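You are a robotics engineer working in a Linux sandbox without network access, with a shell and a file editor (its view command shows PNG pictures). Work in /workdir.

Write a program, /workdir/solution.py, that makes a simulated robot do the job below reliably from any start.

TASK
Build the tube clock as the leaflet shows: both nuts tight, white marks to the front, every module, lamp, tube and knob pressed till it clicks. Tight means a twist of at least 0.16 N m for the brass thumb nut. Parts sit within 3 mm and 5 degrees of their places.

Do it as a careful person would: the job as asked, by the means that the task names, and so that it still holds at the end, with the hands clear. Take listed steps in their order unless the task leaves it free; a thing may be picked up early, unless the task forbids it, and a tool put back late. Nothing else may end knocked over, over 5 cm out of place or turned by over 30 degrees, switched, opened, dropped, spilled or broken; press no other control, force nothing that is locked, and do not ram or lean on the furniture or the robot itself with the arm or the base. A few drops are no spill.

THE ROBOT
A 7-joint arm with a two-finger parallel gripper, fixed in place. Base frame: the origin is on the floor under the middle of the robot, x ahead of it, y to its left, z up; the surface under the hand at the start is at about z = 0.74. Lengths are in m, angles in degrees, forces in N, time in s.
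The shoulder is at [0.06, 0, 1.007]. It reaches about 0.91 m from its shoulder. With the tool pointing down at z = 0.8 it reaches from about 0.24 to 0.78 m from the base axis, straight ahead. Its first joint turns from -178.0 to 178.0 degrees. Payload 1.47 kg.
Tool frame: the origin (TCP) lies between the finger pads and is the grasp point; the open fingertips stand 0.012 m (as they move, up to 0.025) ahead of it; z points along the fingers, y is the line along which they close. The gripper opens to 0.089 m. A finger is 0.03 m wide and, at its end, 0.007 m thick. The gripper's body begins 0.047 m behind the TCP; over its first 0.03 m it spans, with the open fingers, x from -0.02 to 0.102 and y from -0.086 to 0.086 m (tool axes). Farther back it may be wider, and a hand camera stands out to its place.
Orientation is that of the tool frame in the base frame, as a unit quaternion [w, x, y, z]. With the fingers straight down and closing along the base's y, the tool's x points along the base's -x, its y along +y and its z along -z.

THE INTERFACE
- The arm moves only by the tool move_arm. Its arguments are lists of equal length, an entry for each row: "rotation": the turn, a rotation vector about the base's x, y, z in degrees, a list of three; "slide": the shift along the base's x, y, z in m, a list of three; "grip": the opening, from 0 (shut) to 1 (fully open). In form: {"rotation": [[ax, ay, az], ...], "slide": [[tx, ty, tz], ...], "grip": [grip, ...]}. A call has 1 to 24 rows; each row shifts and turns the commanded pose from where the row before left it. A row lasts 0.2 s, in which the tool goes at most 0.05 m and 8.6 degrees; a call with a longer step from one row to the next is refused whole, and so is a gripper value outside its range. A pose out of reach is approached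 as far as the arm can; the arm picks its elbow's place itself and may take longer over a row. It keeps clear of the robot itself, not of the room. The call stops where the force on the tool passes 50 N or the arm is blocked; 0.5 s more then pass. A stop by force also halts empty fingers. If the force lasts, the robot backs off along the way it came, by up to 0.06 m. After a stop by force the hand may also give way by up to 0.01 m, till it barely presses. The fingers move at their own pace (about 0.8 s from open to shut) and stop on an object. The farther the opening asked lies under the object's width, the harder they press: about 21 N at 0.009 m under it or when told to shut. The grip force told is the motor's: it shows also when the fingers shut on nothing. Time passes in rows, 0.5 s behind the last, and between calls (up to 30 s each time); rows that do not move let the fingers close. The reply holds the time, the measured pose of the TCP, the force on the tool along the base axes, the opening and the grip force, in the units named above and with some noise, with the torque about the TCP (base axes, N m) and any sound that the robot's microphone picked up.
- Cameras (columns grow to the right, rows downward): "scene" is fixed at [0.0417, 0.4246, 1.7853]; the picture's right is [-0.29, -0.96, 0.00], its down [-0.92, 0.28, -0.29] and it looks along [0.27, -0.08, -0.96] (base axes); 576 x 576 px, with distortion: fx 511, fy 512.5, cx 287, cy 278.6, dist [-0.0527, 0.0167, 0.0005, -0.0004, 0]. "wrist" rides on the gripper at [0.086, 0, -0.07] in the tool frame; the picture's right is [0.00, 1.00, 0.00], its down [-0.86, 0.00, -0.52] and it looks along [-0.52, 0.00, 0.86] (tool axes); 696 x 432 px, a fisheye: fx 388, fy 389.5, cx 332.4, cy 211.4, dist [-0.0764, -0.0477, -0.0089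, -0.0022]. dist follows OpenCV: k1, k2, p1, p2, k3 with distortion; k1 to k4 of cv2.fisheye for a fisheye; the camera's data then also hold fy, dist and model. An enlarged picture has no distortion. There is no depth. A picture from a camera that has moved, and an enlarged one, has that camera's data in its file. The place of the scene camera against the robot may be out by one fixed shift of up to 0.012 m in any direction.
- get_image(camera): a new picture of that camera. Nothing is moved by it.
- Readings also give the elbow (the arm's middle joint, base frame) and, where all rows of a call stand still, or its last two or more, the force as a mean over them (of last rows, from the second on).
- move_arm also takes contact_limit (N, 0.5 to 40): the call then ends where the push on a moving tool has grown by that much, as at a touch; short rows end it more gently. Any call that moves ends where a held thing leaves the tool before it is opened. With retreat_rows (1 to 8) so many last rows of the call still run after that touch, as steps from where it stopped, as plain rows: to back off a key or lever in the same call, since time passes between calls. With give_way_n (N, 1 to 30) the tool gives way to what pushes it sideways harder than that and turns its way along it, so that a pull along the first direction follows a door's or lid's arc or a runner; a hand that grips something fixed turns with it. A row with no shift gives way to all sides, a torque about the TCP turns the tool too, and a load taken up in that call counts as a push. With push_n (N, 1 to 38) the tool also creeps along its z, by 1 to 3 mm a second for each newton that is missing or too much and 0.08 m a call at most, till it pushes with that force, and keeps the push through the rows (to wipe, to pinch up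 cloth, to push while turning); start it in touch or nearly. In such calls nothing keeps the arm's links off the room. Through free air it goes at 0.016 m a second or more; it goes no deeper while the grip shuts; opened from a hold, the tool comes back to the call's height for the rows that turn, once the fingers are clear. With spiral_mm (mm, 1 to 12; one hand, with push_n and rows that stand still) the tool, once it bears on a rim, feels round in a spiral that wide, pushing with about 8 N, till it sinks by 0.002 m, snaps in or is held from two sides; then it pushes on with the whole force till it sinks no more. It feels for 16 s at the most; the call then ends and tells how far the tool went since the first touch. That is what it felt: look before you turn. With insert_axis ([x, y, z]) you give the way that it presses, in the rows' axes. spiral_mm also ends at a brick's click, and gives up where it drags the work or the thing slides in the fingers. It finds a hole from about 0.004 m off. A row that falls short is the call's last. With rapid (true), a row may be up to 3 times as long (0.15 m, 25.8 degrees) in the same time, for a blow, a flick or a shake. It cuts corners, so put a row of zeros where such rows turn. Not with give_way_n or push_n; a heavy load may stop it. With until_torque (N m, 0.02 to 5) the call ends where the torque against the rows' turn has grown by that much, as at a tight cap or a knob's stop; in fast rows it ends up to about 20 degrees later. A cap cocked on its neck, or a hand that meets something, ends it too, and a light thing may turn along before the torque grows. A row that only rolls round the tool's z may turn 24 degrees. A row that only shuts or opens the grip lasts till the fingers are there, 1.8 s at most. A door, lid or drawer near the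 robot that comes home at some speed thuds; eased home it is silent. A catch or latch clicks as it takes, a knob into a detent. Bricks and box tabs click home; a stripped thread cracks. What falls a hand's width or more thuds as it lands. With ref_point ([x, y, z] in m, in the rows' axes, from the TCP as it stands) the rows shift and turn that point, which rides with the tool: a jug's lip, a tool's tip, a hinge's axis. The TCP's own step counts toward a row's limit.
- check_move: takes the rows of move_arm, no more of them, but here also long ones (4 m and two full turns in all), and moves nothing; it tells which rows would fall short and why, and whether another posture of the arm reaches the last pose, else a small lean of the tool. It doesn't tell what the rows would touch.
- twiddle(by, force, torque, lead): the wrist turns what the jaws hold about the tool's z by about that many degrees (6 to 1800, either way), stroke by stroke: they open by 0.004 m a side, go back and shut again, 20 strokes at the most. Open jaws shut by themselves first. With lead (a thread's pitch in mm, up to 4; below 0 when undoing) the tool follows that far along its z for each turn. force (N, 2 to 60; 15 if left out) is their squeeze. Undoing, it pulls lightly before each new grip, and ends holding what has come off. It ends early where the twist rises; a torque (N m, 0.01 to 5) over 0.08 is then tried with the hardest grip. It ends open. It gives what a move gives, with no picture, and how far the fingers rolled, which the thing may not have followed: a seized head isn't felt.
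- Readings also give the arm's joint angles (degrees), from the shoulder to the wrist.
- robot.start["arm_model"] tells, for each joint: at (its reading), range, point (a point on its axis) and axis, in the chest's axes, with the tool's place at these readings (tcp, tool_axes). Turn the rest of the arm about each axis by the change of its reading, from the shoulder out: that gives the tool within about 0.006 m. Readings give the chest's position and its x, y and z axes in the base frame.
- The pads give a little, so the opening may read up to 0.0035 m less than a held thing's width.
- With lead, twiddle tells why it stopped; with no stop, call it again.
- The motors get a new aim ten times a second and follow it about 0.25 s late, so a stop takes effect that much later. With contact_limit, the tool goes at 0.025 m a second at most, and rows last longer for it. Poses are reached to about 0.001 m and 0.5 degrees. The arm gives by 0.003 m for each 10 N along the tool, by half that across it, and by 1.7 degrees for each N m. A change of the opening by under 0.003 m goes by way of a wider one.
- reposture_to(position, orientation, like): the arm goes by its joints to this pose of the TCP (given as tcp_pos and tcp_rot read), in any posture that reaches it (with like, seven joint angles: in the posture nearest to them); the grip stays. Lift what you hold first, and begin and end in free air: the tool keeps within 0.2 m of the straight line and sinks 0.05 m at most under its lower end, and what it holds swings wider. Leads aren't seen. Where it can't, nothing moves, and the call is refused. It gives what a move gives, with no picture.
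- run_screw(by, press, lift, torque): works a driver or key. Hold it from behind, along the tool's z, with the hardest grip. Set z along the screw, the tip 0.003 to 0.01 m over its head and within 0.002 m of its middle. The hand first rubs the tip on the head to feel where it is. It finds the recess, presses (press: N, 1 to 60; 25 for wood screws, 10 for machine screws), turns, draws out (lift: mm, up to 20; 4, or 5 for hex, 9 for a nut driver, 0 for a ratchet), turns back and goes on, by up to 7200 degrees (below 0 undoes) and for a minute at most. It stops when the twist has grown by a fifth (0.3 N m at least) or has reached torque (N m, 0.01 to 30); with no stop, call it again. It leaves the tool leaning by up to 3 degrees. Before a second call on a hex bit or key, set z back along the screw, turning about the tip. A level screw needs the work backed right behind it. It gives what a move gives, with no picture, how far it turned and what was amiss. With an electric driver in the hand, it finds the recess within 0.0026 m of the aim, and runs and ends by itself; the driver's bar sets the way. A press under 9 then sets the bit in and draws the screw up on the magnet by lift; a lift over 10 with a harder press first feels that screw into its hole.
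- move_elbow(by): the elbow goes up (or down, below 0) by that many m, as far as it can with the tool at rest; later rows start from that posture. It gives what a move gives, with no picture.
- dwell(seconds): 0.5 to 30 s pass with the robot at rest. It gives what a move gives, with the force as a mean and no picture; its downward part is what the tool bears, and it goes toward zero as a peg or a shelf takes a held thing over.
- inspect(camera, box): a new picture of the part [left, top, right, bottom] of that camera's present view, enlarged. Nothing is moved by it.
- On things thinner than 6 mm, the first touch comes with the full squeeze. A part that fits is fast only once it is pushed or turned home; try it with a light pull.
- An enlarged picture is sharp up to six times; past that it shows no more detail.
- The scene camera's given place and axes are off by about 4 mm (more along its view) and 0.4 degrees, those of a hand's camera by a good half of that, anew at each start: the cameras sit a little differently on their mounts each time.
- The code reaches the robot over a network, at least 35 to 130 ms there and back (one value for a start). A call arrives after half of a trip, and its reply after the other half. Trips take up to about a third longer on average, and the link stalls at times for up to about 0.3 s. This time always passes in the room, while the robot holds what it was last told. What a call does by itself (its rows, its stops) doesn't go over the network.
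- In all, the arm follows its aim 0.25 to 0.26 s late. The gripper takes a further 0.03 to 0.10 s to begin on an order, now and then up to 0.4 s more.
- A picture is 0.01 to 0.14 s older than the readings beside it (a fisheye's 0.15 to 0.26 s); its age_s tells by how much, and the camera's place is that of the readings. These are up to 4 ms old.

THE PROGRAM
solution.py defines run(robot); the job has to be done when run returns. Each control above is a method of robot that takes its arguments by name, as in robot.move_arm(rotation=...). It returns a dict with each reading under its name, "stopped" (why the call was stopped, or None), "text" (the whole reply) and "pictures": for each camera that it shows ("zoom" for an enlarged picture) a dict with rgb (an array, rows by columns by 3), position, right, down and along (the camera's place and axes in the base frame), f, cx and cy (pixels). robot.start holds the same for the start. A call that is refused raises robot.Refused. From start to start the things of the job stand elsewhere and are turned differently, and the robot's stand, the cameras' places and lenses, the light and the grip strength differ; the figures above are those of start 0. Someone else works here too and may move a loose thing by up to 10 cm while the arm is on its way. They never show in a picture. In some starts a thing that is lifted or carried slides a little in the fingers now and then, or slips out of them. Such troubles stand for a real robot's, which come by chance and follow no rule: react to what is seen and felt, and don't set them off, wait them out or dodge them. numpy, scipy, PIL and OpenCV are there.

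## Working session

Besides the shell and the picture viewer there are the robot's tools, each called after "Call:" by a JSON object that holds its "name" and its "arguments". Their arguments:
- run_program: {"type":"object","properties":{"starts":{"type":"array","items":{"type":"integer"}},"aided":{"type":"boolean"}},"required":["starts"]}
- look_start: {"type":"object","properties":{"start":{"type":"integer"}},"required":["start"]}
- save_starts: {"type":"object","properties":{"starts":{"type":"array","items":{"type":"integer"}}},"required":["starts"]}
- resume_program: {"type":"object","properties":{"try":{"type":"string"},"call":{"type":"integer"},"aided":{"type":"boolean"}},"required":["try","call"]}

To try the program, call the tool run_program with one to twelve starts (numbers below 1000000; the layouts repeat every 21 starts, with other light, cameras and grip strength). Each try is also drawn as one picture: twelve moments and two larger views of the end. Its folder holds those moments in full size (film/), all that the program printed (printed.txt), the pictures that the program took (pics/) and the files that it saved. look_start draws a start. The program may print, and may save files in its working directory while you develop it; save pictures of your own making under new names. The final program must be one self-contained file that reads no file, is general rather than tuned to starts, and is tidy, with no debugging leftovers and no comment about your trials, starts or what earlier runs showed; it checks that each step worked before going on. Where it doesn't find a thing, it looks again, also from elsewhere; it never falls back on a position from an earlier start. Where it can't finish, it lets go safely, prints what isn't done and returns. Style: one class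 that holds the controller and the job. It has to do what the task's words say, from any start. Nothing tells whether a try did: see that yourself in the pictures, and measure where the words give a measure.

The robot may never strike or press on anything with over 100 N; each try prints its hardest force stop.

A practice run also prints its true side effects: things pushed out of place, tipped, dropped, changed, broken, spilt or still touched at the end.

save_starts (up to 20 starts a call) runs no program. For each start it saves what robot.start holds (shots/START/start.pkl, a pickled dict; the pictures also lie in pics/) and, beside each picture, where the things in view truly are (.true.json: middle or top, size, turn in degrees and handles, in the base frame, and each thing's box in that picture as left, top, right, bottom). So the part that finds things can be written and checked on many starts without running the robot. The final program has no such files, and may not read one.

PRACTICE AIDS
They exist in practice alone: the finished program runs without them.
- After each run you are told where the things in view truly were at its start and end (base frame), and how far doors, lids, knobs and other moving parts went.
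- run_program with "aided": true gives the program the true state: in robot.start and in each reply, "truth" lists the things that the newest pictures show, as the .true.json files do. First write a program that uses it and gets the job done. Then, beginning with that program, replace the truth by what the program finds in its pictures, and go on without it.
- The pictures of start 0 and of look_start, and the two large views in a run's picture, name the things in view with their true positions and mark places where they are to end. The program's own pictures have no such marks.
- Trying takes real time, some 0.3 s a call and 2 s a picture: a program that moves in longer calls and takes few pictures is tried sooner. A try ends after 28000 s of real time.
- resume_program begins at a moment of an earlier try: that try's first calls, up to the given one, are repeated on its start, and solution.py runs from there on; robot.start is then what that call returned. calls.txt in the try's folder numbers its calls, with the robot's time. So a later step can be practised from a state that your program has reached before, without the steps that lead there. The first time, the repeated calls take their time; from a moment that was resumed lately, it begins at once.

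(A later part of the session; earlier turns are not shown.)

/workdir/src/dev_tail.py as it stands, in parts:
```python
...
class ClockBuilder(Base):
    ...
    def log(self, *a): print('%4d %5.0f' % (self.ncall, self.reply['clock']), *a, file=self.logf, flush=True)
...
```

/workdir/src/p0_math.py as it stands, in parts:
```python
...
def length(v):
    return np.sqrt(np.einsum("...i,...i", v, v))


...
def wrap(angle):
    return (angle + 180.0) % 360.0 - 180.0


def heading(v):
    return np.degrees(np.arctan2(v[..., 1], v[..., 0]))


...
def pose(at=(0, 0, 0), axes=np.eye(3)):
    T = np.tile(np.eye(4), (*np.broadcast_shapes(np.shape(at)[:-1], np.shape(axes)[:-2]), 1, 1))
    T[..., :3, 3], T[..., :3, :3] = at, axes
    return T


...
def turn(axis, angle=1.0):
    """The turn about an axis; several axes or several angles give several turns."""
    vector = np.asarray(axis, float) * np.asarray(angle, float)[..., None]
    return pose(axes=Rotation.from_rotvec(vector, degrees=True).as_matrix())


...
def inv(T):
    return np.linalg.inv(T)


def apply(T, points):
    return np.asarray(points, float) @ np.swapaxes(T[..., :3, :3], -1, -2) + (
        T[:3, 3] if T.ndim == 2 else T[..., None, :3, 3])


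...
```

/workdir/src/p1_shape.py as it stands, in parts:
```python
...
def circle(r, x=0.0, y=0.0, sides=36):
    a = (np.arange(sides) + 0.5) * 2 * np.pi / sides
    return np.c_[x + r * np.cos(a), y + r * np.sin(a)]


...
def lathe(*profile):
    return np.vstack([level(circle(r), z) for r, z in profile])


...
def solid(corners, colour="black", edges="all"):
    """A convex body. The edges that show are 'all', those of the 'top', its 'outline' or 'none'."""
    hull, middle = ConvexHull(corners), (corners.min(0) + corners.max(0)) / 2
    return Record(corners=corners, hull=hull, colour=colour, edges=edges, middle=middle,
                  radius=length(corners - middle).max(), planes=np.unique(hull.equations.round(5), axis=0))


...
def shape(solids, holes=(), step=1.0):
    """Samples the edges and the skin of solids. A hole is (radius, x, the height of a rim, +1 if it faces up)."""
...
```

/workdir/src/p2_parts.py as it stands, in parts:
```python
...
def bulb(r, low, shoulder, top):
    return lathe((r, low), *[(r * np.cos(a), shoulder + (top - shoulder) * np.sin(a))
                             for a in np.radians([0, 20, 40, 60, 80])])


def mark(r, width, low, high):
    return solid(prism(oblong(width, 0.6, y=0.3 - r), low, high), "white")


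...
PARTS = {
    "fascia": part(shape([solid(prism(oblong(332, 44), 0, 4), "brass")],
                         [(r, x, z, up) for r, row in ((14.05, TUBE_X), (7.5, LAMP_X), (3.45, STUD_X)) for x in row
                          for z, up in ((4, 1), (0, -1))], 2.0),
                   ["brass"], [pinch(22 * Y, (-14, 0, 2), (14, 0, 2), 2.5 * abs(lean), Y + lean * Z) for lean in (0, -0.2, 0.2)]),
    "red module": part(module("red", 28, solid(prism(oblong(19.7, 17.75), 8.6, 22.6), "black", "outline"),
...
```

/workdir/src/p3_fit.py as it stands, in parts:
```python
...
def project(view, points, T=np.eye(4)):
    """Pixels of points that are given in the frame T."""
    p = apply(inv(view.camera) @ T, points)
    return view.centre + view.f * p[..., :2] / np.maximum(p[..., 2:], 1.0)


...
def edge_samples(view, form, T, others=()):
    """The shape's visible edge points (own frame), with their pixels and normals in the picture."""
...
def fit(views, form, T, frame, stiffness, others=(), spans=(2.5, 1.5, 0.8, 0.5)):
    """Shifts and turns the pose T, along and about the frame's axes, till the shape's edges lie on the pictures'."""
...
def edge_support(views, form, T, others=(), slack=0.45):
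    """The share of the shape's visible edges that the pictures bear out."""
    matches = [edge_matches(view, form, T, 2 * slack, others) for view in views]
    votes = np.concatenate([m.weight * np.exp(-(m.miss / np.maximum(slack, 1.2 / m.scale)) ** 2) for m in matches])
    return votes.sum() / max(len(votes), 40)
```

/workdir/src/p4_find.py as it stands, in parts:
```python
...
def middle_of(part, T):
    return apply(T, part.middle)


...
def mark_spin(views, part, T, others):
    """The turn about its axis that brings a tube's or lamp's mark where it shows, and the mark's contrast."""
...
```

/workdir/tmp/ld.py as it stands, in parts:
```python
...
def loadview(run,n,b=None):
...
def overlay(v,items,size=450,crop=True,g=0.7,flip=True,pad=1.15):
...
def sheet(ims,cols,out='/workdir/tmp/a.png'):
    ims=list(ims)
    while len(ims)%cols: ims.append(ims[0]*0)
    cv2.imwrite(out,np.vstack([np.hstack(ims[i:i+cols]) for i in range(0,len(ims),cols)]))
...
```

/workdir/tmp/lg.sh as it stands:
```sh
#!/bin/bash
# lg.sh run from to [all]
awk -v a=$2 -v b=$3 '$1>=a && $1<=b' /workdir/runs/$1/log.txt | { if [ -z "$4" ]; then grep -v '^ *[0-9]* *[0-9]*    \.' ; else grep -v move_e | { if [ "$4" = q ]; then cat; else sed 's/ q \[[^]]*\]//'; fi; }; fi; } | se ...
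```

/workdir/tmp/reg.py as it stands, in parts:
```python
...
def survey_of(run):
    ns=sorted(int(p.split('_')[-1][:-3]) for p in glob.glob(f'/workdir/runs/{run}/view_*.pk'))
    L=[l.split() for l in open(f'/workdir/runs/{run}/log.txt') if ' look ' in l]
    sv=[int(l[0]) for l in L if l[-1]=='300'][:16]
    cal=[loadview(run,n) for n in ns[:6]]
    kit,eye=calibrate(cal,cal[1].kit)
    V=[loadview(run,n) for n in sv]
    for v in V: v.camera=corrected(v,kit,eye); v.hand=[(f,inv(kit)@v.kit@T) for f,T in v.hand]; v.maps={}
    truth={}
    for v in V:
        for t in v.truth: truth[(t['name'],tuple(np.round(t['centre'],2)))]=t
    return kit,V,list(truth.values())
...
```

Call:
{"name": "run_program", "arguments": {"starts": [31,29,11,33,13,14], "aided": true}}

```text
start 31: the program ran to its end; ended at 570 s after 204 calls; force stops 0; side effects: none; picture: runs/027_start31/film.png
truly, at the start (base frame, m): brass spacer middle [0.037, 0.551, 0.759], turned 89.0 degrees; brass spacer middle [0.062, 0.724, 0.747], turned 44.0 degrees; gold fascia middle [0.316, 0.344, 0.768], turned -45.0 degrees; brass thumb nut middle [0.495, 0.17, 0.76], turned -45.0 degrees; brass thumb nut middle [0.537, 0.127, 0.76], turned -45.0 degrees; digit tube middle [0.23, 0.612, 0.793], turned -45.0 degrees; digit tube middle [0.184, 0.658, 0.793], turned -10.0 degrees; digit tube middle [0.138, 0.704, 0.793], turned -95.0 degrees; digit tube middle [0.583, 0.258, 0.793], turned -25.0 degrees; digit tube middle [0.629, 0.212, 0.793], turned -115.0 degrees; digit tube middle [0.675, 0.166, 0.793], turned -45.0 degrees; colon lamp middle [0.088, 0.647, 0.787], turned -45.0 degrees; colon lamp middle [0.619, 0.117, 0.787], turned -45.0 degrees; red power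 module middle [0.29, 0.679, 0.768], turned -45.0 degrees; blue timer module middle [0.226, 0.743, 0.766], turned 45.0 degrees; yellow receiver module middle [0.65, 0.318, 0.767], turned -45.0 degrees
truly, at the end (base frame, m): brass spacer middle [0.287, 0.53, 0.783], turned 90.0 degrees; brass spacer middle [0.062, 0.724, 0.747], turned 44.0 degrees; gold fascia middle [0.316, 0.344, 0.768], turned -45.0 degrees; brass thumb nut middle [0.495, 0.17, 0.76], turned -45.0 degrees; brass thumb nut middle [0.537, 0.127, 0.76], turned -45.0 degrees; digit tube middle [0.23, 0.612, 0.793], turned -45.0 degrees; digit tube middle [0.184, 0.658, 0.793], turned -10.0 degrees; digit tube middle [0.138, 0.704, 0.793], turned -95.0 degrees; digit tube middle [0.583, 0.258, 0.793], turned -25.0 degrees; digit tube middle [0.629, 0.212, 0.793], turned -115.0 degrees; digit tube middle [0.675, 0.166, 0.793], turned -45.0 degrees; colon lamp middle [0.088, 0.647, 0.787], turned -45.0 degrees; colon lamp middle [0.619, 0.117, 0.787], turned -45.0 degrees; red power module middle [0.385, 0.516, 0.79], turned -45.0 degrees; blue timer module middle [0.436, 0.465, 0.787], turned -45.0 degrees; yellow receiver module middle [0.487, 0.414, 0.788], turned -45.0 degrees
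Trying again: the spacer is no longer where it was.
Trying again: the spacer is no longer where it was.
Trying again: the spacer is no longer where it was.
Trying again: the spacer is no longer where it was.
Giving up: dev: too many troubles.
Not done: spacer, fascia, nut, lamp, tube, knob.

start 29: the program ran to its end; ended at 690 s after 260 calls; force stops 0; side effects: none; picture: runs/027_start29/film.png
truly, at the start (base frame, m): brass spacer middle [0.089, 0.416, 0.747], turned -170.0 degrees; gold fascia middle [0.281, 0.309, 0.768], turned -45.0 degrees; brass thumb nut middle [0.46, 0.134, 0.76], turned -45.0 degrees; brass thumb nut middle [0.502, 0.092, 0.76], turned -45.0 degrees; digit tube middle [0.194, 0.576, 0.793], turned -45.0 degrees; digit tube middle [0.148, 0.622, 0.793], turned -10.0 degrees; digit tube middle [0.102, 0.668, 0.793], turned -95.0 degrees; digit tube middle [0.548, 0.223, 0.793], turned -25.0 degrees; digit tube middle [0.621, 0.239, 0.765], turned 135.0 degrees; digit tube middle [0.642, 0.199, 0.765], turned 149.0 degrees; colon lamp middle [0.053, 0.612, 0.787], turned -45.0 degrees; colon lamp middle [0.583, 0.081, 0.787], turned -45.0 degrees; red power module middle [0.254, 0.644, 0.768], turned -45.0 degrees; blue timer module middle [0.191, 0.707, 0.766], turned 45.0 degrees; yellow receiver module middle [0.615, 0.283, 0.767], turned -45.0 degrees; cream setting knob middle [0.667, 0.24, 0.761], turned -42.0 degrees
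truly, at the end (base frame, m): brass spacer middle [0.251, 0.494, 0.783], turned 175.0 degrees; brass spacer middle [-0.006, 0.641, 0.747], turned 94.0 degrees; gold fascia middle [0.281, 0.309, 0.768], turned -45.0 degrees; brass thumb nut middle [0.46, 0.135, 0.76], turned -45.0 degrees; brass thumb nut middle [0.502, 0.092, 0.76], turned -45.0 degrees; digit tube middle [0.194, 0.576, 0.793], turned -45.0 degrees; digit tube middle [0.148, 0.622, 0.793], turned -10.0 degrees; digit tube middle [0.102, 0.668, 0.793], turned -95.0 degrees; digit tube middle [0.548, 0.223, 0.793], turned -25.0 degrees; digit tube middle [0.593, 0.177, 0.793], turned -152.0 degrees; digit tube middle [0.64, 0.13, 0.793], turned -117.0 degrees; colon lamp middle [0.053, 0.612, 0.787], turned -45.0 degrees; colon lamp middle [0.583, 0.082, 0.787], turned -45.0 degrees; red power module middle [0.35, 0.48, 0.791], turned -46.0 degrees; blue timer module middle [0.401, 0.429, 0.787], turned -45.0 degrees; yellow receiver module middle [0.452, 0.378, 0.788], turned -45.0 degrees
Trying again: the spacer is no longer where it was.
Trying again: the spacer is no longer where it was.
Trying again: the spacer is no longer where it was.
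Trying again: the spacer is no longer where it was.
Giving up: dev: too many troubles.
Not done: spacer, fascia, nut, lamp, tube, knob.

start 11: the program ran to its end; ended at 502 s after 198 calls; force stops 0; side effects: none; picture: runs/027_start11/film.png
truly, at the start (base frame, m): brass spacer middle [-0.003, 0.584, 0.759], turned -131.0 degrees; brass spacer middle [0.148, 0.544, 0.759], turned 25.0 degrees; gold fascia middle [0.21, 0.309, 0.768], turned -45.0 degrees; brass thumb nut middle [0.416, 0.135, 0.76], turned -27.0 degrees; brass thumb nut middle [0.431, 0.092, 0.76], turned -45.0 degrees; digit tube middle [0.124, 0.576, 0.793], turned -45.0 degrees; digit tube middle [0.078, 0.622, 0.793], turned -10.0 degrees; digit tube middle [0.032, 0.668, 0.793], turned -95.0 degrees; digit tube middle [0.477, 0.223, 0.793], turned -25.0 degrees; digit tube middle [0.523, 0.177, 0.793], turned -115.0 degrees; digit tube middle [0.569, 0.131, 0.793], turned -45.0 degrees; colon lamp middle [-0.018, 0.612, 0.787], turned -45.0 degrees; colon lamp middle [0.513, 0.081, 0.787], turned -45.0 degrees; red power module middle [0.184, 0.644, 0.768], turned -45.0 degrees; blue timer module middle [0.142, 0.699, 0.761], turned -129.0 degrees; yellow receiver module middle [0.544, 0.283, 0.767], turned -45.0 degrees
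truly, at the end (base frame, m): brass spacer middle [0.18, 0.495, 0.783], turned -141.0 degrees; brass spacer middle [0.148, 0.544, 0.759], turned 25.0 degrees; gold fascia middle [0.21, 0.309, 0.768], turned -45.0 degrees; brass thumb nut middle [0.416, 0.135, 0.76], turned -27.0 degrees; brass thumb nut middle [0.431, 0.092, 0.76], turned -45.0 degrees; digit tube middle [0.124, 0.576, 0.793], turned -45.0 degrees; digit tube middle [0.078, 0.622, 0.793], turned -10.0 degrees; digit tube middle [0.032, 0.668, 0.793], turned -95.0 degrees; digit tube middle [0.477, 0.223, 0.793], turned -25.0 degrees; digit tube middle [0.523, 0.177, 0.793], turned -115.0 degrees; digit tube middle [0.569, 0.131, 0.793], turned -45.0 degrees; colon lamp middle [-0.018, 0.612, 0.787], turned -45.0 degrees; colon lamp middle [0.513, 0.081, 0.787], turned -45.0 degrees; red power module middle [0.279, 0.48, 0.789], turned -45.0 degrees; blue timer module middle [0.33, 0.43, 0.788], turned -45.0 degrees; yellow receiver module middle [0.381, 0.378, 0.788], turned -44.0 degrees
Trying again: the spacer is no longer where it was.
Trying again: the spacer is no longer where it was.
Trying again: the spacer is no longer where it was.
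Trying again: the spacer is no longer where it was.
Giving up: dev: too many troubles.
Not done: spacer, fascia, nut, lamp, tube, knob.

start 33: the program ran to its end; ended at 1096 s after 492 calls; force stops 0; side effects: none; picture: runs/027_start33/film.png
truly, at the start (base frame, m): brass spacer middle [0.123, 0.673, 0.759], turned 56.0 degrees; brass spacer middle [0.076, 0.515, 0.759], turned 102.0 degrees; gold fascia middle [0.316, 0.274, 0.768], turned -45.0 degrees; brass thumb nut middle [0.495, 0.099, 0.76], turned -45.0 degrees; brass thumb nut middle [0.537, 0.057, 0.76], turned -45.0 degrees; digit tube middle [0.23, 0.541, 0.793], turned -45.0 degrees; digit tube middle [0.184, 0.587, 0.793], turned -10.0 degrees; digit tube middle [0.138, 0.633, 0.793], turned -95.0 degrees; digit tube middle [0.583, 0.187, 0.793], turned -25.0 degrees; digit tube middle [0.629, 0.142, 0.793], turned -115.0 degrees; digit tube middle [0.675, 0.096, 0.793], turned -45.0 degrees; colon lamp middle [0.088, 0.576, 0.787], turned -45.0 degrees; colon lamp middle [0.619, 0.046, 0.787], turned -45.0 degrees; red power module middle [0.29, 0.608, 0.768], turned -45.0 degrees; blue timer module middle [0.226, 0.672, 0.766], turned 45.0 degrees; yellow receiver module middle [0.65, 0.248, 0.767], turned -45.0 degrees
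truly, at the end (base frame, m): gold fascia middle [0.394, 0.351, 0.792], turned -45.0 degrees; brass thumb nut middle [0.501, 0.243, 0.802], turned -137.0 degrees; brass thumb nut middle [0.286, 0.458, 0.802], turned -141.0 degrees; digit tube middle [0.313, 0.431, 0.817], turned -45.0 degrees; digit tube middle [0.338, 0.406, 0.817], turned -45.0 degrees; digit tube middle [0.381, 0.363, 0.817], turned -45.0 degrees; digit tube middle [0.474, 0.27, 0.817], turned -45.0 degrees; digit tube middle [0.449, 0.296, 0.817], turned -45.0 degrees; digit tube middle [0.406, 0.338, 0.817], turned -45.0 degrees; colon lamp middle [0.36, 0.385, 0.811], turned -42.0 degrees; colon lamp middle [0.428, 0.317, 0.811], turned -50.0 degrees; red power module middle [0.385, 0.444, 0.79], turned -45.0 degrees; blue timer module middle [0.436, 0.393, 0.787], turned -44.0 degrees; yellow receiver module middle [0.487, 0.342, 0.788], turned -45.0 degrees; cream setting knob middle [0.534, 0.296, 0.797], turned -25.0 degrees; cream setting knob middle [0.338, 0.491, 0.797], turned 0.0 degrees
Trying again: the fascia has slipped.
The clock is built.

start 13: the program ran to its end; ended at 696 s after 284 calls; force stops 0; side effects: none; picture: runs/027_start13/film.png
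truly, at the start (base frame, m): brass spacer middle [0.019, 0.54, 0.747], turned 134.0 degrees; brass spacer middle [0.331, 0.728, 0.759], turned -108.0 degrees; gold fascia middle [0.316, 0.344, 0.768], turned -45.0 degrees; brass thumb nut middle [0.495, 0.17, 0.76], turned -45.0 degrees; brass thumb nut middle [0.537, 0.127, 0.76], turned -45.0 degrees; digit tube middle [0.23, 0.612, 0.793], turned -45.0 degrees; digit tube middle [0.184, 0.658, 0.793], turned -10.0 degrees; digit tube middle [0.138, 0.704, 0.793], turned -95.0 degrees; digit tube middle [0.583, 0.258, 0.793], turned -25.0 degrees; digit tube middle [0.629, 0.212, 0.793], turned -115.0 degrees; digit tube middle [0.675, 0.166, 0.793], turned -45.0 degrees; colon lamp middle [0.088, 0.647, 0.787], turned -45.0 degrees; colon lamp middle [0.619, 0.117, 0.787], turned -45.0 degrees; red power module middle [0.29, 0.679, 0.768], turned -45.0 degrees; blue timer module middle [0.226, 0.743, 0.766], turned 45.0 degrees; yellow receiver module middle [0.65, 0.318, 0.767], turned -45.0 degrees
truly, at the end (base frame, m): brass spacer middle [0.479, 0.214, 0.759], turned 45.0 degrees; brass spacer middle [0.286, 0.529, 0.783], turned -91.0 degrees; gold fascia middle [0.316, 0.344, 0.768], turned -45.0 degrees; brass thumb nut middle [0.495, 0.17, 0.76], turned -45.0 degrees; brass thumb nut middle [0.537, 0.127, 0.76], turned -45.0 degrees; digit tube middle [0.23, 0.612, 0.793], turned -45.0 degrees; digit tube middle [0.138, 0.704, 0.793], turned -95.0 degrees; digit tube middle [0.583, 0.258, 0.793], turned -25.0 degrees; digit tube middle [0.629, 0.212, 0.793], turned -115.0 degrees; digit tube middle [0.675, 0.166, 0.793], turned -45.0 degrees; colon lamp middle [0.088, 0.647, 0.787], turned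 -45.0 degrees; colon lamp middle [0.619, 0.117, 0.787], turned -45.0 degrees; blue timer module middle [0.436, 0.465, 0.787], turned -45.0 degrees; yellow receiver module middle [0.488, 0.414, 0.788], turned -45.0 degrees; cream setting knob middle [0.7, 0.269, 0.761], turned -45.0 degrees; cream setting knob middle [0.73, 0.231, 0.761], turned 64.0 degrees
Giving up: a spacer couldn't be put in place.
Not done: spacer, fascia, nut, lamp, tube, knob.

start 14: the program ran to its end; ended at 1111 s after 496 calls; force stops 0; side effects: none; picture: runs/027_start14/film.png
truly, at the start (base frame, m): brass spacer middle [0.134, 0.438, 0.747], turned 122.0 degrees; brass spacer middle [0.078, 0.554, 0.759], turned -99.0 degrees; gold fascia middle [0.245, 0.415, 0.768], turned -45.0 degrees; brass thumb nut middle [0.424, 0.24, 0.76], turned -45.0 degrees; brass thumb nut middle [0.462, 0.177, 0.76], turned -144.0 degrees; digit tube middle [0.159, 0.682, 0.793], turned -45.0 degrees; digit tube middle [0.113, 0.728, 0.793], turned -10.0 degrees; digit tube middle [0.067, 0.774, 0.793], turned -95.0 degrees; digit tube middle [0.513, 0.329, 0.793], turned -25.0 degrees; digit tube middle [0.559, 0.283, 0.793], turned -115.0 degrees; digit tube middle [0.605, 0.237, 0.793], turned -45.0 degrees; colon lamp middle [0.018, 0.718, 0.787], turned -45.0 degrees; colon lamp middle [0.548, 0.187, 0.787], turned -45.0 degrees; red power module middle [0.219, 0.75, 0.768], turned -45.0 degrees; blue timer module middle [0.155, 0.813, 0.766], turned 45.0 degrees; yellow receiver module middle [0.58, 0.389, 0.767], turned -45.0 degrees
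truly, at the end (base frame, m): gold fascia middle [0.323, 0.494, 0.792], turned -45.0 degrees; brass thumb nut middle [0.431, 0.386, 0.802], turned -149.0 degrees; brass thumb nut middle [0.215, 0.6, 0.802], turned 120.0 degrees; digit tube middle [0.242, 0.573, 0.817], turned -45.0 degrees; digit tube middle [0.268, 0.548, 0.817], turned -45.0 degrees; digit tube middle [0.31, 0.506, 0.817], turned -45.0 degrees; digit tube middle [0.404, 0.413, 0.817], turned -45.0 degrees; digit tube middle [0.378, 0.438, 0.817], turned -45.0 degrees; digit tube middle [0.336, 0.48, 0.817], turned -45.0 degrees; colon lamp middle [0.289, 0.527, 0.811], turned -45.0 degrees; colon lamp middle [0.357, 0.459, 0.811], turned -48.0 degrees; red power module middle [0.314, 0.586, 0.79], turned -45.0 degrees; blue timer module middle [0.365, 0.536, 0.788], turned -44.0 degrees; yellow receiver module middle [0.416, 0.485, 0.788], turned -45.0 degrees; cream setting knob middle [0.268, 0.633, 0.797], turned 90.0 degrees; cream setting knob middle [0.463, 0.438, 0.797], turned -25.0 degrees
Trying again: the knob has slipped.
The clock is built.
```

```bash
cd /workdir; tmp/lg.sh 027_start31 120 175 | head -40; echo; tmp/lg.sh 027_start11 120 165 | head -24
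```

```text
 121 330 look [-448. -20.3 -5.2] 74 TRUE brass spacer [-447.9 -21. -4.9] tilt 90 yaw 89
 124 342 look [-447.9 -20.5 -5.2] 74 TRUE brass spacer [-447.9 -21. -4.9] tilt 90 yaw 89
 124 342 SEEN spacer [-447.9 -20.5 -5.2] tilt 90 yaw -91 sup 0.77 mark 0.00 views 2
 124 342 PLAN 0.4s none
 124 342 PLAN 0.9s none
 124 342 PLAN 1.4s cost 10.46 w 14 gap 6.5 tip [-1.7 -1.4 10.8] lean 8 -> 8 cam 179 -> -135 to spacer [-198. -131. 6.8] tilt 90 yaw -45
 131 364 look [-447.9 -20.5 -5.2] 240 TRUE brass spacer [-447.9 -21. -4.9] tilt 90 yaw 89
 135 374 look [-447.9 -20.5 -5.2] 240 TRUE brass spacer [-447.9 -21. -4.9] tilt 90 yaw 89
 135 374 ATTEMPT spacer [152. 0. 24.] real 756
 135 374 EXAMINE spacer [-447.9 -20.5 -5.2] tilt 90 yaw -91
 137 378 look [-447.9 -20.5 -5.2] 74 TRUE brass spacer [-447.9 -21. -4.9] tilt 90 yaw 89
 140 389 look [-448.1 -20.6 -5.2] 74 TRUE brass spacer [-447.9 -21. -4.9] tilt 90 yaw 89
 140 389 SEEN spacer [-448. -20.6 -5.2] tilt 90 yaw 90 sup 0.76 mark 0.00 views 2
 140 389 PLAN 0.3s none
 140 389 PLAN 1.2s cost 10.49 w 14 gap 6.5 tip [-1.2 1.8 10.8] lean 8 -> 8 cam 180 -> 180 to spacer [208. -88. 6.8] tilt 90 yaw 90
 142 398 look [-448. -20.6 -5.2] 44 TRUE brass spacer [-447.9 -21. -4.9] tilt 90 yaw 89
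 142 398 RECOVER : the spacer is no longer where it was
 146 406 look [-447.9 -20.5 -0. ] 330 TRUE brass spacer [-447.9 -21. -4.9] tilt 90 yaw 89
 148 410 look [-447.9 -20.5 -0. ] 330 TRUE brass spacer [-447.9 -21. -4.9] tilt 90 yaw 89
 151 420 look [-447.9 -20.5 -0. ] 330 TRUE brass spacer [-447.9 -21. -4.9] tilt 90 yaw 89
 151 420 ADD spacer [-447.7 -20.2 -5.2] tilt 90 yaw 88 sup 0.66 mark 0.00
 151 420 ATTEMPT spacer [152. 0. 24.] real 804
 151 420 EXAMINE spacer [-447.7 -20.2 -5.2] tilt 90 yaw 88
 153 425 look [-447.7 -20.2 -5.2] 74 TRUE brass spacer [-447.9 -21. -4.9] tilt 90 yaw 89
 156 436 look [-447.6 -20.6 -5.2] 74 TRUE brass spacer [-447.9 -21. -4.9] tilt 90 yaw 89
 156 436 SEEN spacer [-447.7 -20.5 -5.2] tilt 90 yaw 89 sup 0.73 mark 0.00 views 2
 156 436 PLAN 0.6s none
 156 436 PLAN 1.3s cost 10.42 w 14 gap 6.5 tip [-1.9 -1.1 3.2] lean 7 -> 8 cam 179 -> 150 to spacer [208. -88. 6.8] tilt 90 yaw 60
 158 446 look [-447.7 -20.5 -5.2] 44 TRUE brass spacer [-447.9 -21. -4.9] tilt 90 yaw 89
 158 446 RECOVER : the spacer is no longer where it was
 162 454 look [-447.7 -20.2 -0. ] 330 TRUE brass spacer [-447.9 -21. -4.9] tilt 90 yaw 89
 164 457 look [-447.7 -20.2 -0. ] 330 TRUE brass spacer [-447.9 -21. -4.9] tilt 90 yaw 89
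 168 468 look [-447.7 -20.2 -0. ] 330 TRUE brass spacer [-447.9 -21. -4.9] tilt 90 yaw 89
 168 468 ADD spacer [-447.6 -20.3 -5.2] tilt 90 yaw -92 sup 0.68 mark 0.00
 168 468 ATTEMPT spacer [152. 0. 24.] real 851
 168 468 EXAMINE spacer [-447.6 -20.3 -5.2] tilt 90 yaw -92
 170 474 look [-447.6 -20.3 -5.2] 74 TRUE brass spacer [-447.9 -21. -4.9] tilt 90 yaw 89
 173 485 look [-447.9 -20.4 -5.2] 74 TRUE brass spacer [-447.9 -21. -4.9] tilt 90 yaw 89
 173 485 SEEN spacer [-448. -20.5 -5.2] tilt 90 yaw -91 sup 0.76 mark 0.00 views 2
 173 485 PLAN 0.2s none

 122 339 look [-210. 12.3 0. ] 330 TRUE brass spacer [-210. 12.9 7.4] tilt 0 yaw 70
 126 350 look [-210. 12.3 0. ] 330 TRUE brass spacer [-210. 12.9 7.4] tilt 0 yaw 70
 128 352 look [-210. 12.3 0. ] 330 TRUE brass spacer [-210. 12.9 7.4] tilt 0 yaw 70
 128 352 ADD spacer [-209.9 11.9 7.8] tilt 1 yaw 34 sup 0.78 mark 0.00
 128 352 ATTEMPT spacer [-152. 0. 24.] real 748
 128 352 EXAMINE spacer [-209.9 11.9 7.8] tilt 1 yaw 34
 130 358 look [-209.9 11.9 7.8] 44 TRUE brass spacer [-210. 12.9 7.4] tilt 0 yaw 70
 130 358 SEEN spacer [-210.1 12.2 7. ] tilt 0 yaw 34 sup 0.87 mark 0.00 views 1
 130 358 PLAN 0.9s cost 1.19 w 14 gap 6.5 tip [0. 0. 3.5] lean 0 -> 0 cam 169 -> 135 to spacer [-152. 0. 31.] tilt 0 yaw 0
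 133 367 look [-210.1 12.2 7. ] 44 TRUE brass spacer [-210. 12.9 7.4] tilt 0 yaw 70
 133 367 RECOVER : the spacer is no longer where it was
 138 376 look [-209.9 11.9 0. ] 330 TRUE brass spacer [-210. 12.9 7.4] tilt 0 yaw 70
 141 379 look [-209.9 11.9 0. ] 330 TRUE brass spacer [-210. 12.9 7.4] tilt 0 yaw 70
 145 390 look [-209.9 11.9 0. ] 330 TRUE brass spacer [-210. 12.9 7.4] tilt 0 yaw 70
 145 390 ADD spacer [-209.9 12.3 7. ] tilt 0 yaw -139 sup 0.78 mark 0.00
 145 390 ATTEMPT spacer [-152. 0. 24.] real 786
 145 390 EXAMINE spacer [-345.3 -65.6 7. ] tilt 0 yaw -95
 147 397 look [-345.3 -65.6 7. ] 44 TRUE brass spacer [-345.1 -65.4 7.4] tilt 0 yaw -86
 147 397 SEEN spacer [-345.3 -65.6 7. ] tilt 0 yaw -95 sup 0.87 mark 0.00 views 1
 147 397 PLAN 0.9s cost 1.17 w 14 gap 6.5 tip [0. 0. 3.5] lean 0 -> 0 cam 145 -> 135 to spacer [-152. 0. 31.] tilt 0 yaw -105
 150 405 look [-345.3 -65.6 7. ] 44 TRUE brass spacer [-345.1 -65.4 7.4] tilt 0 yaw -86
 154 410 PICKED spacer [-345.1 -65.4 7. ] tilt 0 yaw -95
 158 416 look [-151.1 -1.1 64.1] 54 TRUE brass spacer [-150.6 -1.3 64.4] tilt 0 yaw -96
 158 416 HOLD spacer [-151.1 -1.1 64.1] tilt 0 yaw -105 by [-0. 0. 0.] [0. 0. 0.] grip 27.7
```

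```bash
cd /workdir; tmp/lg.sh 027_start13 105 290 | grep -v " look " | head -70; grep -h -E "HOLD lamp" -B1 runs/027_start33/log.txt runs/027_start14/log.txt | cut -c1-150; grep -h -E "SEEN lamp|PICKED lamp" runs/027_start33/log.txt runs/027_start14/log.txt | cut -c1-150
```

```text
 105 289 SEEN spacer [-260.9 172.3 7. ] tilt 0 yaw -119 sup 0.85 mark 0.00 views 1
 105 289 PLAN 5.9s cost 3.14 w 14 gap 6.5 tip [ -6.2 -10.8 8.4] lean 22 -> 23 cam 121 -> 135 to spacer [-152. 0. 31.] tilt 0 yaw -105
 111 307 PICKED spacer [-261.3 172.5 6.5] tilt 0 yaw -120
 114 312 HOLD spacer [-152.7 -1.1 64.5] tilt 0 yaw -105 by [ 0.4 -0.3 0.3] [ 0. -0.4 -0. ] grip 20.9
 121 321 SITS True
 121 321 ATTEMPT spacer [152. 0. 24.] real 711
 121 321 EXAMINE spacer [-348.2 -181.3 -5.2] tilt 90 yaw -1
 127 338 SEEN spacer [-348.5 -181.4 -5.2] tilt 90 yaw -1 sup 0.73 mark 0.00 views 2
 127 338 PLAN 0.6s none
 127 338 PLAN 3.1s cost 8.77 w 14 gap 6.5 tip [-1.4 3.2 7. ] lean 0 -> 0 cam 89 -> 180 to spacer [207. -88. 6.8] tilt 90 yaw 90
 135 358 PICKED spacer [-348.5 -181.3 -5.2] tilt 90 yaw -1
 138 364 HOLD spacer [205.6 -89.1 18.1] tilt 90 yaw 90 by [0.3 0. 0.1] [-0. 0. 0.] grip 20.1
 142 370 ATTEMPT spacer [152. 0. 24.] real 768
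 142 370 EXAMINE spacer [207. -88. 6.8] tilt 90 yaw 90
 148 389 SEEN spacer [207.6 -86.9 6.8] tilt 90 yaw -90 sup 0.79 mark 0.00 views 2
 148 389 PLAN 0.7s none
 148 389 PLAN 4.1s cost 8.89 w 14 gap 6.5 tip [-1.9 2.9 7. ] lean 0 -> 0 cam 0 -> -30 to spacer [207. -88. 6.8] tilt 90 yaw -120
 155 409 PICKED spacer [207.6 -87. 6.8] tilt 90 yaw -90
 158 413 HOLD spacer [207.7 -87.7 17.6] tilt 90 yaw -120 by [ 0.1 -0. -0.1] [ 0. -0.1 -0. ] grip 20.2
 162 418 ATTEMPT spacer [152. 0. 24.] real 822
 162 418 EXAMINE spacer [207. -88. 6.8] tilt 90 yaw -120
 167 432 SEEN spacer [207.1 -86.6 6.8] tilt 90 yaw -120 sup 0.81 mark 0.00 views 2
 167 432 PLAN 0.8s none
 167 432 PLAN 4.0s cost 8.81 w 14 gap 6.5 tip [ 2.5 -2.5 7. ] lean 0 -> 0 cam 150 -> -30 to spacer [207. -88. 6.8] tilt 90 yaw 60
 173 448 PICKED spacer [207.1 -86.6 6.8] tilt 90 yaw -120
 177 456 HOLD spacer [207.3 -86.5 16.7] tilt 90 yaw 60 by [ 0.3 -0.1 -0.3] [ 0. -0.1 0. ] grip 20.3
 181 461 ATTEMPT spacer [152. 0. 24.] real 866
 181 461 EXAMINE spacer [207. -88. 6.8] tilt 90 yaw 60
 187 476 SEEN spacer [206.7 -86.3 6.8] tilt 90 yaw -121 sup 0.76 mark 0.00 views 2
 187 476 PLAN 0.7s none
 187 476 PLAN 3.5s cost 8.78 w 14 gap 6.5 tip [-3.5 0.4 7. ] lean 0 -> 0 cam 149 -> 150 to spacer [207. -88. 6.8] tilt 90 yaw -120
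 193 491 PICKED spacer [206.6 -86.3 6.8] tilt 90 yaw -120
 196 494 HOLD spacer [208.1 -88.4 17. ] tilt 90 yaw -121 by [-0.1 0.1 -0.1] [-0. -0. 0.] grip 19.9
 200 499 ATTEMPT spacer [152. 0. 24.] real 906
 200 499 EXAMINE spacer [207. -88. 6.8] tilt 90 yaw -120
 206 519 SEEN spacer [206.9 -88.4 6.8] tilt 90 yaw -120 sup 0.80 mark 0.00 views 2
 206 519 PLAN 0.8s none
 206 519 PLAN 3.8s cost 8.88 w 14 gap 6.5 tip [-3.5 -0.4 7. ] lean 0 -> 0 cam 150 -> -135 to spacer [-288. -132. 6.8] tilt 90 yaw -45
 212 534 PICKED spacer [206.9 -88.4 6.8] tilt 90 yaw -120
 215 540 HOLD spacer [-287.1 -130.7 16.4] tilt 90 yaw -45 by [ 0. 0. -0.] [0. 0. 0.] grip 19.6
 219 545 ATTEMPT spacer [152. 0. 24.] real 954
 219 545 EXAMINE spacer [-288. -132. 6.8] tilt 90 yaw -45
 226 565 SEEN spacer [-287.2 -130.3 6.8] tilt 90 yaw -45 sup 0.78 mark 0.00 views 2
 226 565 PLAN 1.2s none
 226 565 PLAN 4.4s cost 8.79 w 14 gap 6.5 tip [-3.5 0.2 7. ] lean 0 -> 0 cam -135 -> -150 to spacer [-288. -132. 6.8] tilt 90 yaw -60
 232 582 PICKED spacer [-287.2 -130.3 6.8] tilt 90 yaw -45
 235 585 HOLD spacer [-287.3 -133.3 16.6] tilt 90 yaw -64 by [0.6 0.3 0.5] [-0. 0.3 0. ] grip 19.9
 239 590 ATTEMPT spacer [152. 0. 24.] real 998
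 239 590 EXAMINE spacer [-288. -132. 6.8] tilt 90 yaw -60
 246 610 SEEN spacer [-287.3 -132. 6.8] tilt 90 yaw -61 sup 0.73 mark 0.00 views 2
 246 610 PLAN 0.8s none
 246 610 PLAN 3.6s cost 8.80 w 14 gap 6.5 tip [-3.5 -0.3 7. ] lean 0 -> 0 cam 29 -> -165 to spacer [-198. -131. 6.8] tilt 90 yaw 105
 253 631 PICKED spacer [-287.2 -132. 6.7] tilt 90 yaw -61
 257 639 HOLD spacer [-198.1 -130.3 17.6] tilt 90 yaw 105 by [0. 0. 0.] [ 0. 0. -0.] grip 19.4
 261 644 ATTEMPT spacer [152. 0. 24.] real 1047
 261 644 EXAMINE spacer [-198. -131. 6.8] tilt 90 yaw 105
 267 663 SEEN spacer [-197.7 -131. 6.8] tilt 90 yaw 105 sup 0.81 mark 0.00 views 2
 267 663 PLAN 0.8s none
 267 663 PLAN 3.3s cost 8.76 w 14 gap 6.5 tip [-3.5 -0.3 7. ] lean 0 -> 0 cam -165 -> -0 to spacer [207. -88. 6.8] tilt 90 yaw -90
 273 678 PICKED spacer [-197.7 -130.9 6.8] tilt 90 yaw 104
 277 687 HOLD spacer [207.8 -88. 16.7] tilt 90 yaw -91 by [ 0.3 0. -0.3] [ 0. -0.1 -0. ] grip 19.7
 281 692 RECOVER : a spacer couldn't be put in place
 329   751   look [47.9 -0.6 84.4] 102 TRUE colon lamp [48.1  0.1 84.6] tilt 0 yaw 1
 329   751  HOLD lamp [47.9 -0.6 84.4] tilt 0 yaw 0 by [-0. -0.  0.] [-0. -0. -6.] grip 25.1
--
 347   788   look [-48.9  -1.3  82.8] 102 TRUE colon lamp [-48.8  -1.7  83.6] tilt 0 yaw -0
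 347   788  HOLD lamp [-48.9  -1.3  82.8] tilt 0 yaw 0 by [-0. -0. -0.] [ 0. -0.  4.] grip 25.2
--
 310   706   look [48.2  1.  82.6] 102 TRUE colon lamp [48.1  1.3 83.3] tilt 0 yaw 1
 310   706  HOLD lamp [48.2  1.  82.6] tilt 0 yaw 0 by [-0.3  0.6  0.3] [-0.5 -0.6 -4. ] grip 25.0
--
 329   744   look [-47.1   0.1  83.6] 102 TRUE colon lamp [-46.6   1.5  82.3] tilt 1 yaw -0
 329   744  HOLD lamp [-47.1   0.1  83.6] tilt 0 yaw 0 by [ 0.   0.6 -0.4] [-0.  -1.4  0. ] grip 24.8
 320   732  SEEN lamp [374.3 -59.   35. ] tilt 0 yaw 0 sup 0.86 mark 1.48 views 1
 326   746  PICKED lamp [374.3 -58.3  34.4] tilt 0 yaw -1
 338   772  SEEN lamp [-375.4  -56.4   35. ] tilt 0 yaw 1 sup 0.86 mark 1.67 views 1
 344   783  PICKED lamp [-375.5  -54.9   33.8] tilt 0 yaw 1
 301   685  SEEN lamp [374.5 -57.2  35.1] tilt 0 yaw -1 sup 0.86 mark 1.46 views 1
 307   701  PICKED lamp [374.5 -57.2  35. ] tilt 0 yaw -1
 319   726  SEEN lamp [-375.4  -56.1   35.1] tilt 0 yaw -0 sup 0.87 mark 1.65 views 1
 326   738  PICKED lamp [-375.3  -57.7   36.3] tilt 1 yaw 0
```

```bash
cd /workdir/tmp; cat > y5.py <<'E'
from ld import *
ims=[]
for run,n in (('027_start11',133),('027_start31',142),('027_start29',None)):
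    if n is None:
        L=open(f'/workdir/runs/{run}/log.txt').read().split('\n'); n=int([l for l in L if 'RECOVER' in l][0].split()[0])
    v=loadview(run,n); T=[T for k,T,w in v.things if w][0]
    ims.append(overlay(v,[(PARTS['spacer'],T)],350,crop=False)); print(edge_support([v],PARTS['spacer'],T,v.others,0.7))
part=PARTS['lamp']
for run,n in (('027_start33',329),('027_start33',347),('027_start14',310),('027_start14',329)):
    v=loadview(run,n); T=v.held[1]
    tr=min(v.truth,key=lambda t:length(apply(inv(v.kit),1000*np.array(t['centre']))-middle_of(part,T)))
    true=wrap(tr['yaw']-heading(v.kit[:3,0]))
    out=[]
    for off in (0,13,-13,25):
        T0=T@turn(Z,off)
        F=fit([v],part,T0,pose(middle_of(part,T0)),(0.3,0.3,3,1e5,1e5,1e5),v.others,(1.2,0.8,0.5))
        s,c=mark_spin([v],part,F,v.others)
        G=fit([v],part,F@turn(Z,s),pose(middle_of(part,F)),(0.3,0.3,3,1e5,1e5,0.02),v.others,(0.8,0.5))
        out.append((round(heading((F@turn(Z,s))[:3,0]),1),round(heading(G[:3,0]),1),round(c,2)))
    print(run,n,'true',true,(F-T)[:3,3],np.array(out).tolist())
    ims.append(overlay(v,[(part,G)],350))
sheet(ims,4)
E
python y5.py
```

```text
0.0
0.004889714273085541
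0.017687262630141955
027_start33 329 true 0.7548887039716021 [ 0.2  0.1 -0.1] [[4.1, 3.6, 0.97], [5.1, 3.7, 0.96], [5.1, 3.7, 0.96], [5.1, 3.7, 0.97]]
027_start33 347 true -0.24511129602839787 [ 0.3 -0.2  0. ] [[-6.0, -3.8, 0.95], [-7.0, -3.9, 0.96], [-7.0, -3.9, 0.96], [-7.0, -3.9, 0.96]]
027_start14 310 true 0.926411348941059 [-0.4  0.7 -0. ] [[4.2, 3.4, 1.09], [5.2, 3.6, 1.08], [5.2, 3.6, 1.08], [5.2, 3.6, 1.08]]
027_start14 329 true -0.07358865105894097 [ 0.3 -0.  -0.4] [[0.1, -1.4, 1.57], [-0.9, -1.6, 1.57], [-0.9, -1.6, 1.57], [-0.9, -1.6, 1.57]]
```

View /workdir/tmp/a.png

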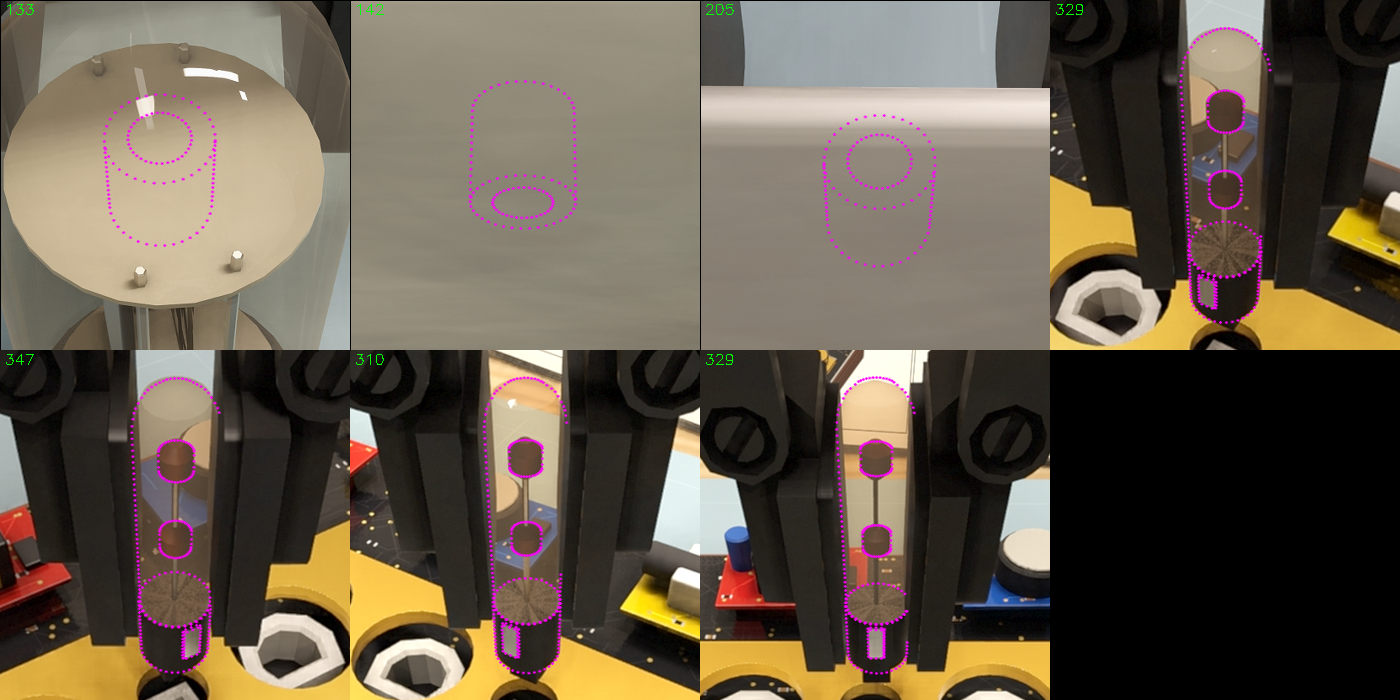

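```bash
cd /workdir/tmp; cat > y6.py <<'E'
from ld import *
import re
def lamp(r,w,lo,hi,th=0.6):
    return part(shape([solid(lathe((6.25, 8), (6.25, 21.2))), solid(bulb(6.05, 21.2, 55.8, 62.2), "glass", "outline"),
                        solid(lathe((2.8, 0), (2.8, 8)), "black", "none"), mark(r, w, lo, hi),
                        *[solid(lathe((2.5, z - 1.55), (2.5, z + 1.55)), "orange", "outline") for z in (35.4, 50.5)]]),
                 ["orange"], [], is_round=True, keyed=True, clicks=True)
P=PARTS['lamp']; data=[]
for run,n in (('027_start33',329),('027_start33',347),('027_start14',310),('027_start14',329)):
    v=loadview(run,n); T=v.held[1]
    tr=min(v.truth,key=lambda t:length(apply(inv(v.kit),1000*np.array(t['centre']))-middle_of(P,T)))
    data.append((v,T,wrap(tr['yaw']-heading(v.kit[:3,0]))))
ims=[]
for v,T,true in data:
    F=fit([v],P,T,pose(middle_of(P,T)),(0.3,0.3,3,1e5,1e5,1e5),v.others,(1.2,0.8,0.5))@turn(Z,true)
    c=project(v,np.array([[0,0,15.]]),F)[0]; h=60; s=350/2/h; M=np.array([[-s,0,175+s*c[0]],[0,-s,175+s*c[1]]])
    im=cv2.warpAffine((255*(v.rgb[:,:,::-1]/255.)**0.6).astype('u1'),M,(350,350),flags=cv2.INTER_CUBIC)
    for p in edge_samples(v,P,F)[1]@M[:,:2].T+M[:,2]: cv2.circle(im,(int(p[0]*16),int(p[1]*16)),16,(255,0,255),-1,cv2.LINE_AA,4)
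    ims.append(im)
sheet(ims,4)
for par in ((6.9,3.1,13,20.5),(6.6,3.1,12.7,20.2),(6.45,3.1,12.5,20.0),(6.45,3.3,12.5,20.0),(6.3,3.1,12.3,19.8)):
    Q=lamp(*par); out=[]
    for v,T,true in data:
        F=fit([v],Q,T,pose(middle_of(Q,T)),(0.3,0.3,3,1e5,1e5,1e5),v.others,(1.2,0.8,0.5))
        s,c=mark_spin([v],Q,F,v.others)
        G=fit([v],Q,F@turn(Z,s),pose(middle_of(Q,F)),(0.3,0.3,3,1e5,1e5,0.02),v.others,(0.8,0.5))
        out.append((wrap(heading((F@turn(Z,s))[:3,0])-true),heading(G[:3,0])-true,edge_support([v],Q,G,v.others,0.3)*100))
    print(par,np.round(out,1).tolist())
E
python y6.py
```

```text
(6.9, 3.1, 13, 20.5) [[3.3, 2.8, 67.7], [-5.7, -3.5, 68.0], [3.3, 2.5, 71.1], [0.2, -1.4, 65.7]]
(6.6, 3.1, 12.7, 20.2) [[3.3, 1.7, 67.7], [-5.7, -2.4, 67.9], [1.3, 0.8, 70.9], [0.2, -1.4, 65.9]]
(6.45, 3.1, 12.5, 20.0) [[3.3, 1.1, 68.0], [-5.7, -1.8, 67.6], [1.3, 0.2, 70.8], [0.2, -1.5, 65.7]]
(6.45, 3.3, 12.5, 20.0) [[3.3, 0.9, 67.2], [-5.7, -1.7, 66.7], [1.3, 0.1, 69.9], [0.2, -2.0, 64.4]]
(6.3, 3.1, 12.3, 19.8) [[1.3, 0.6, 68.9], [-3.7, -1.3, 67.9], [1.3, -0.1, 71.4], [0.2, -1.4, 64.9]]
```

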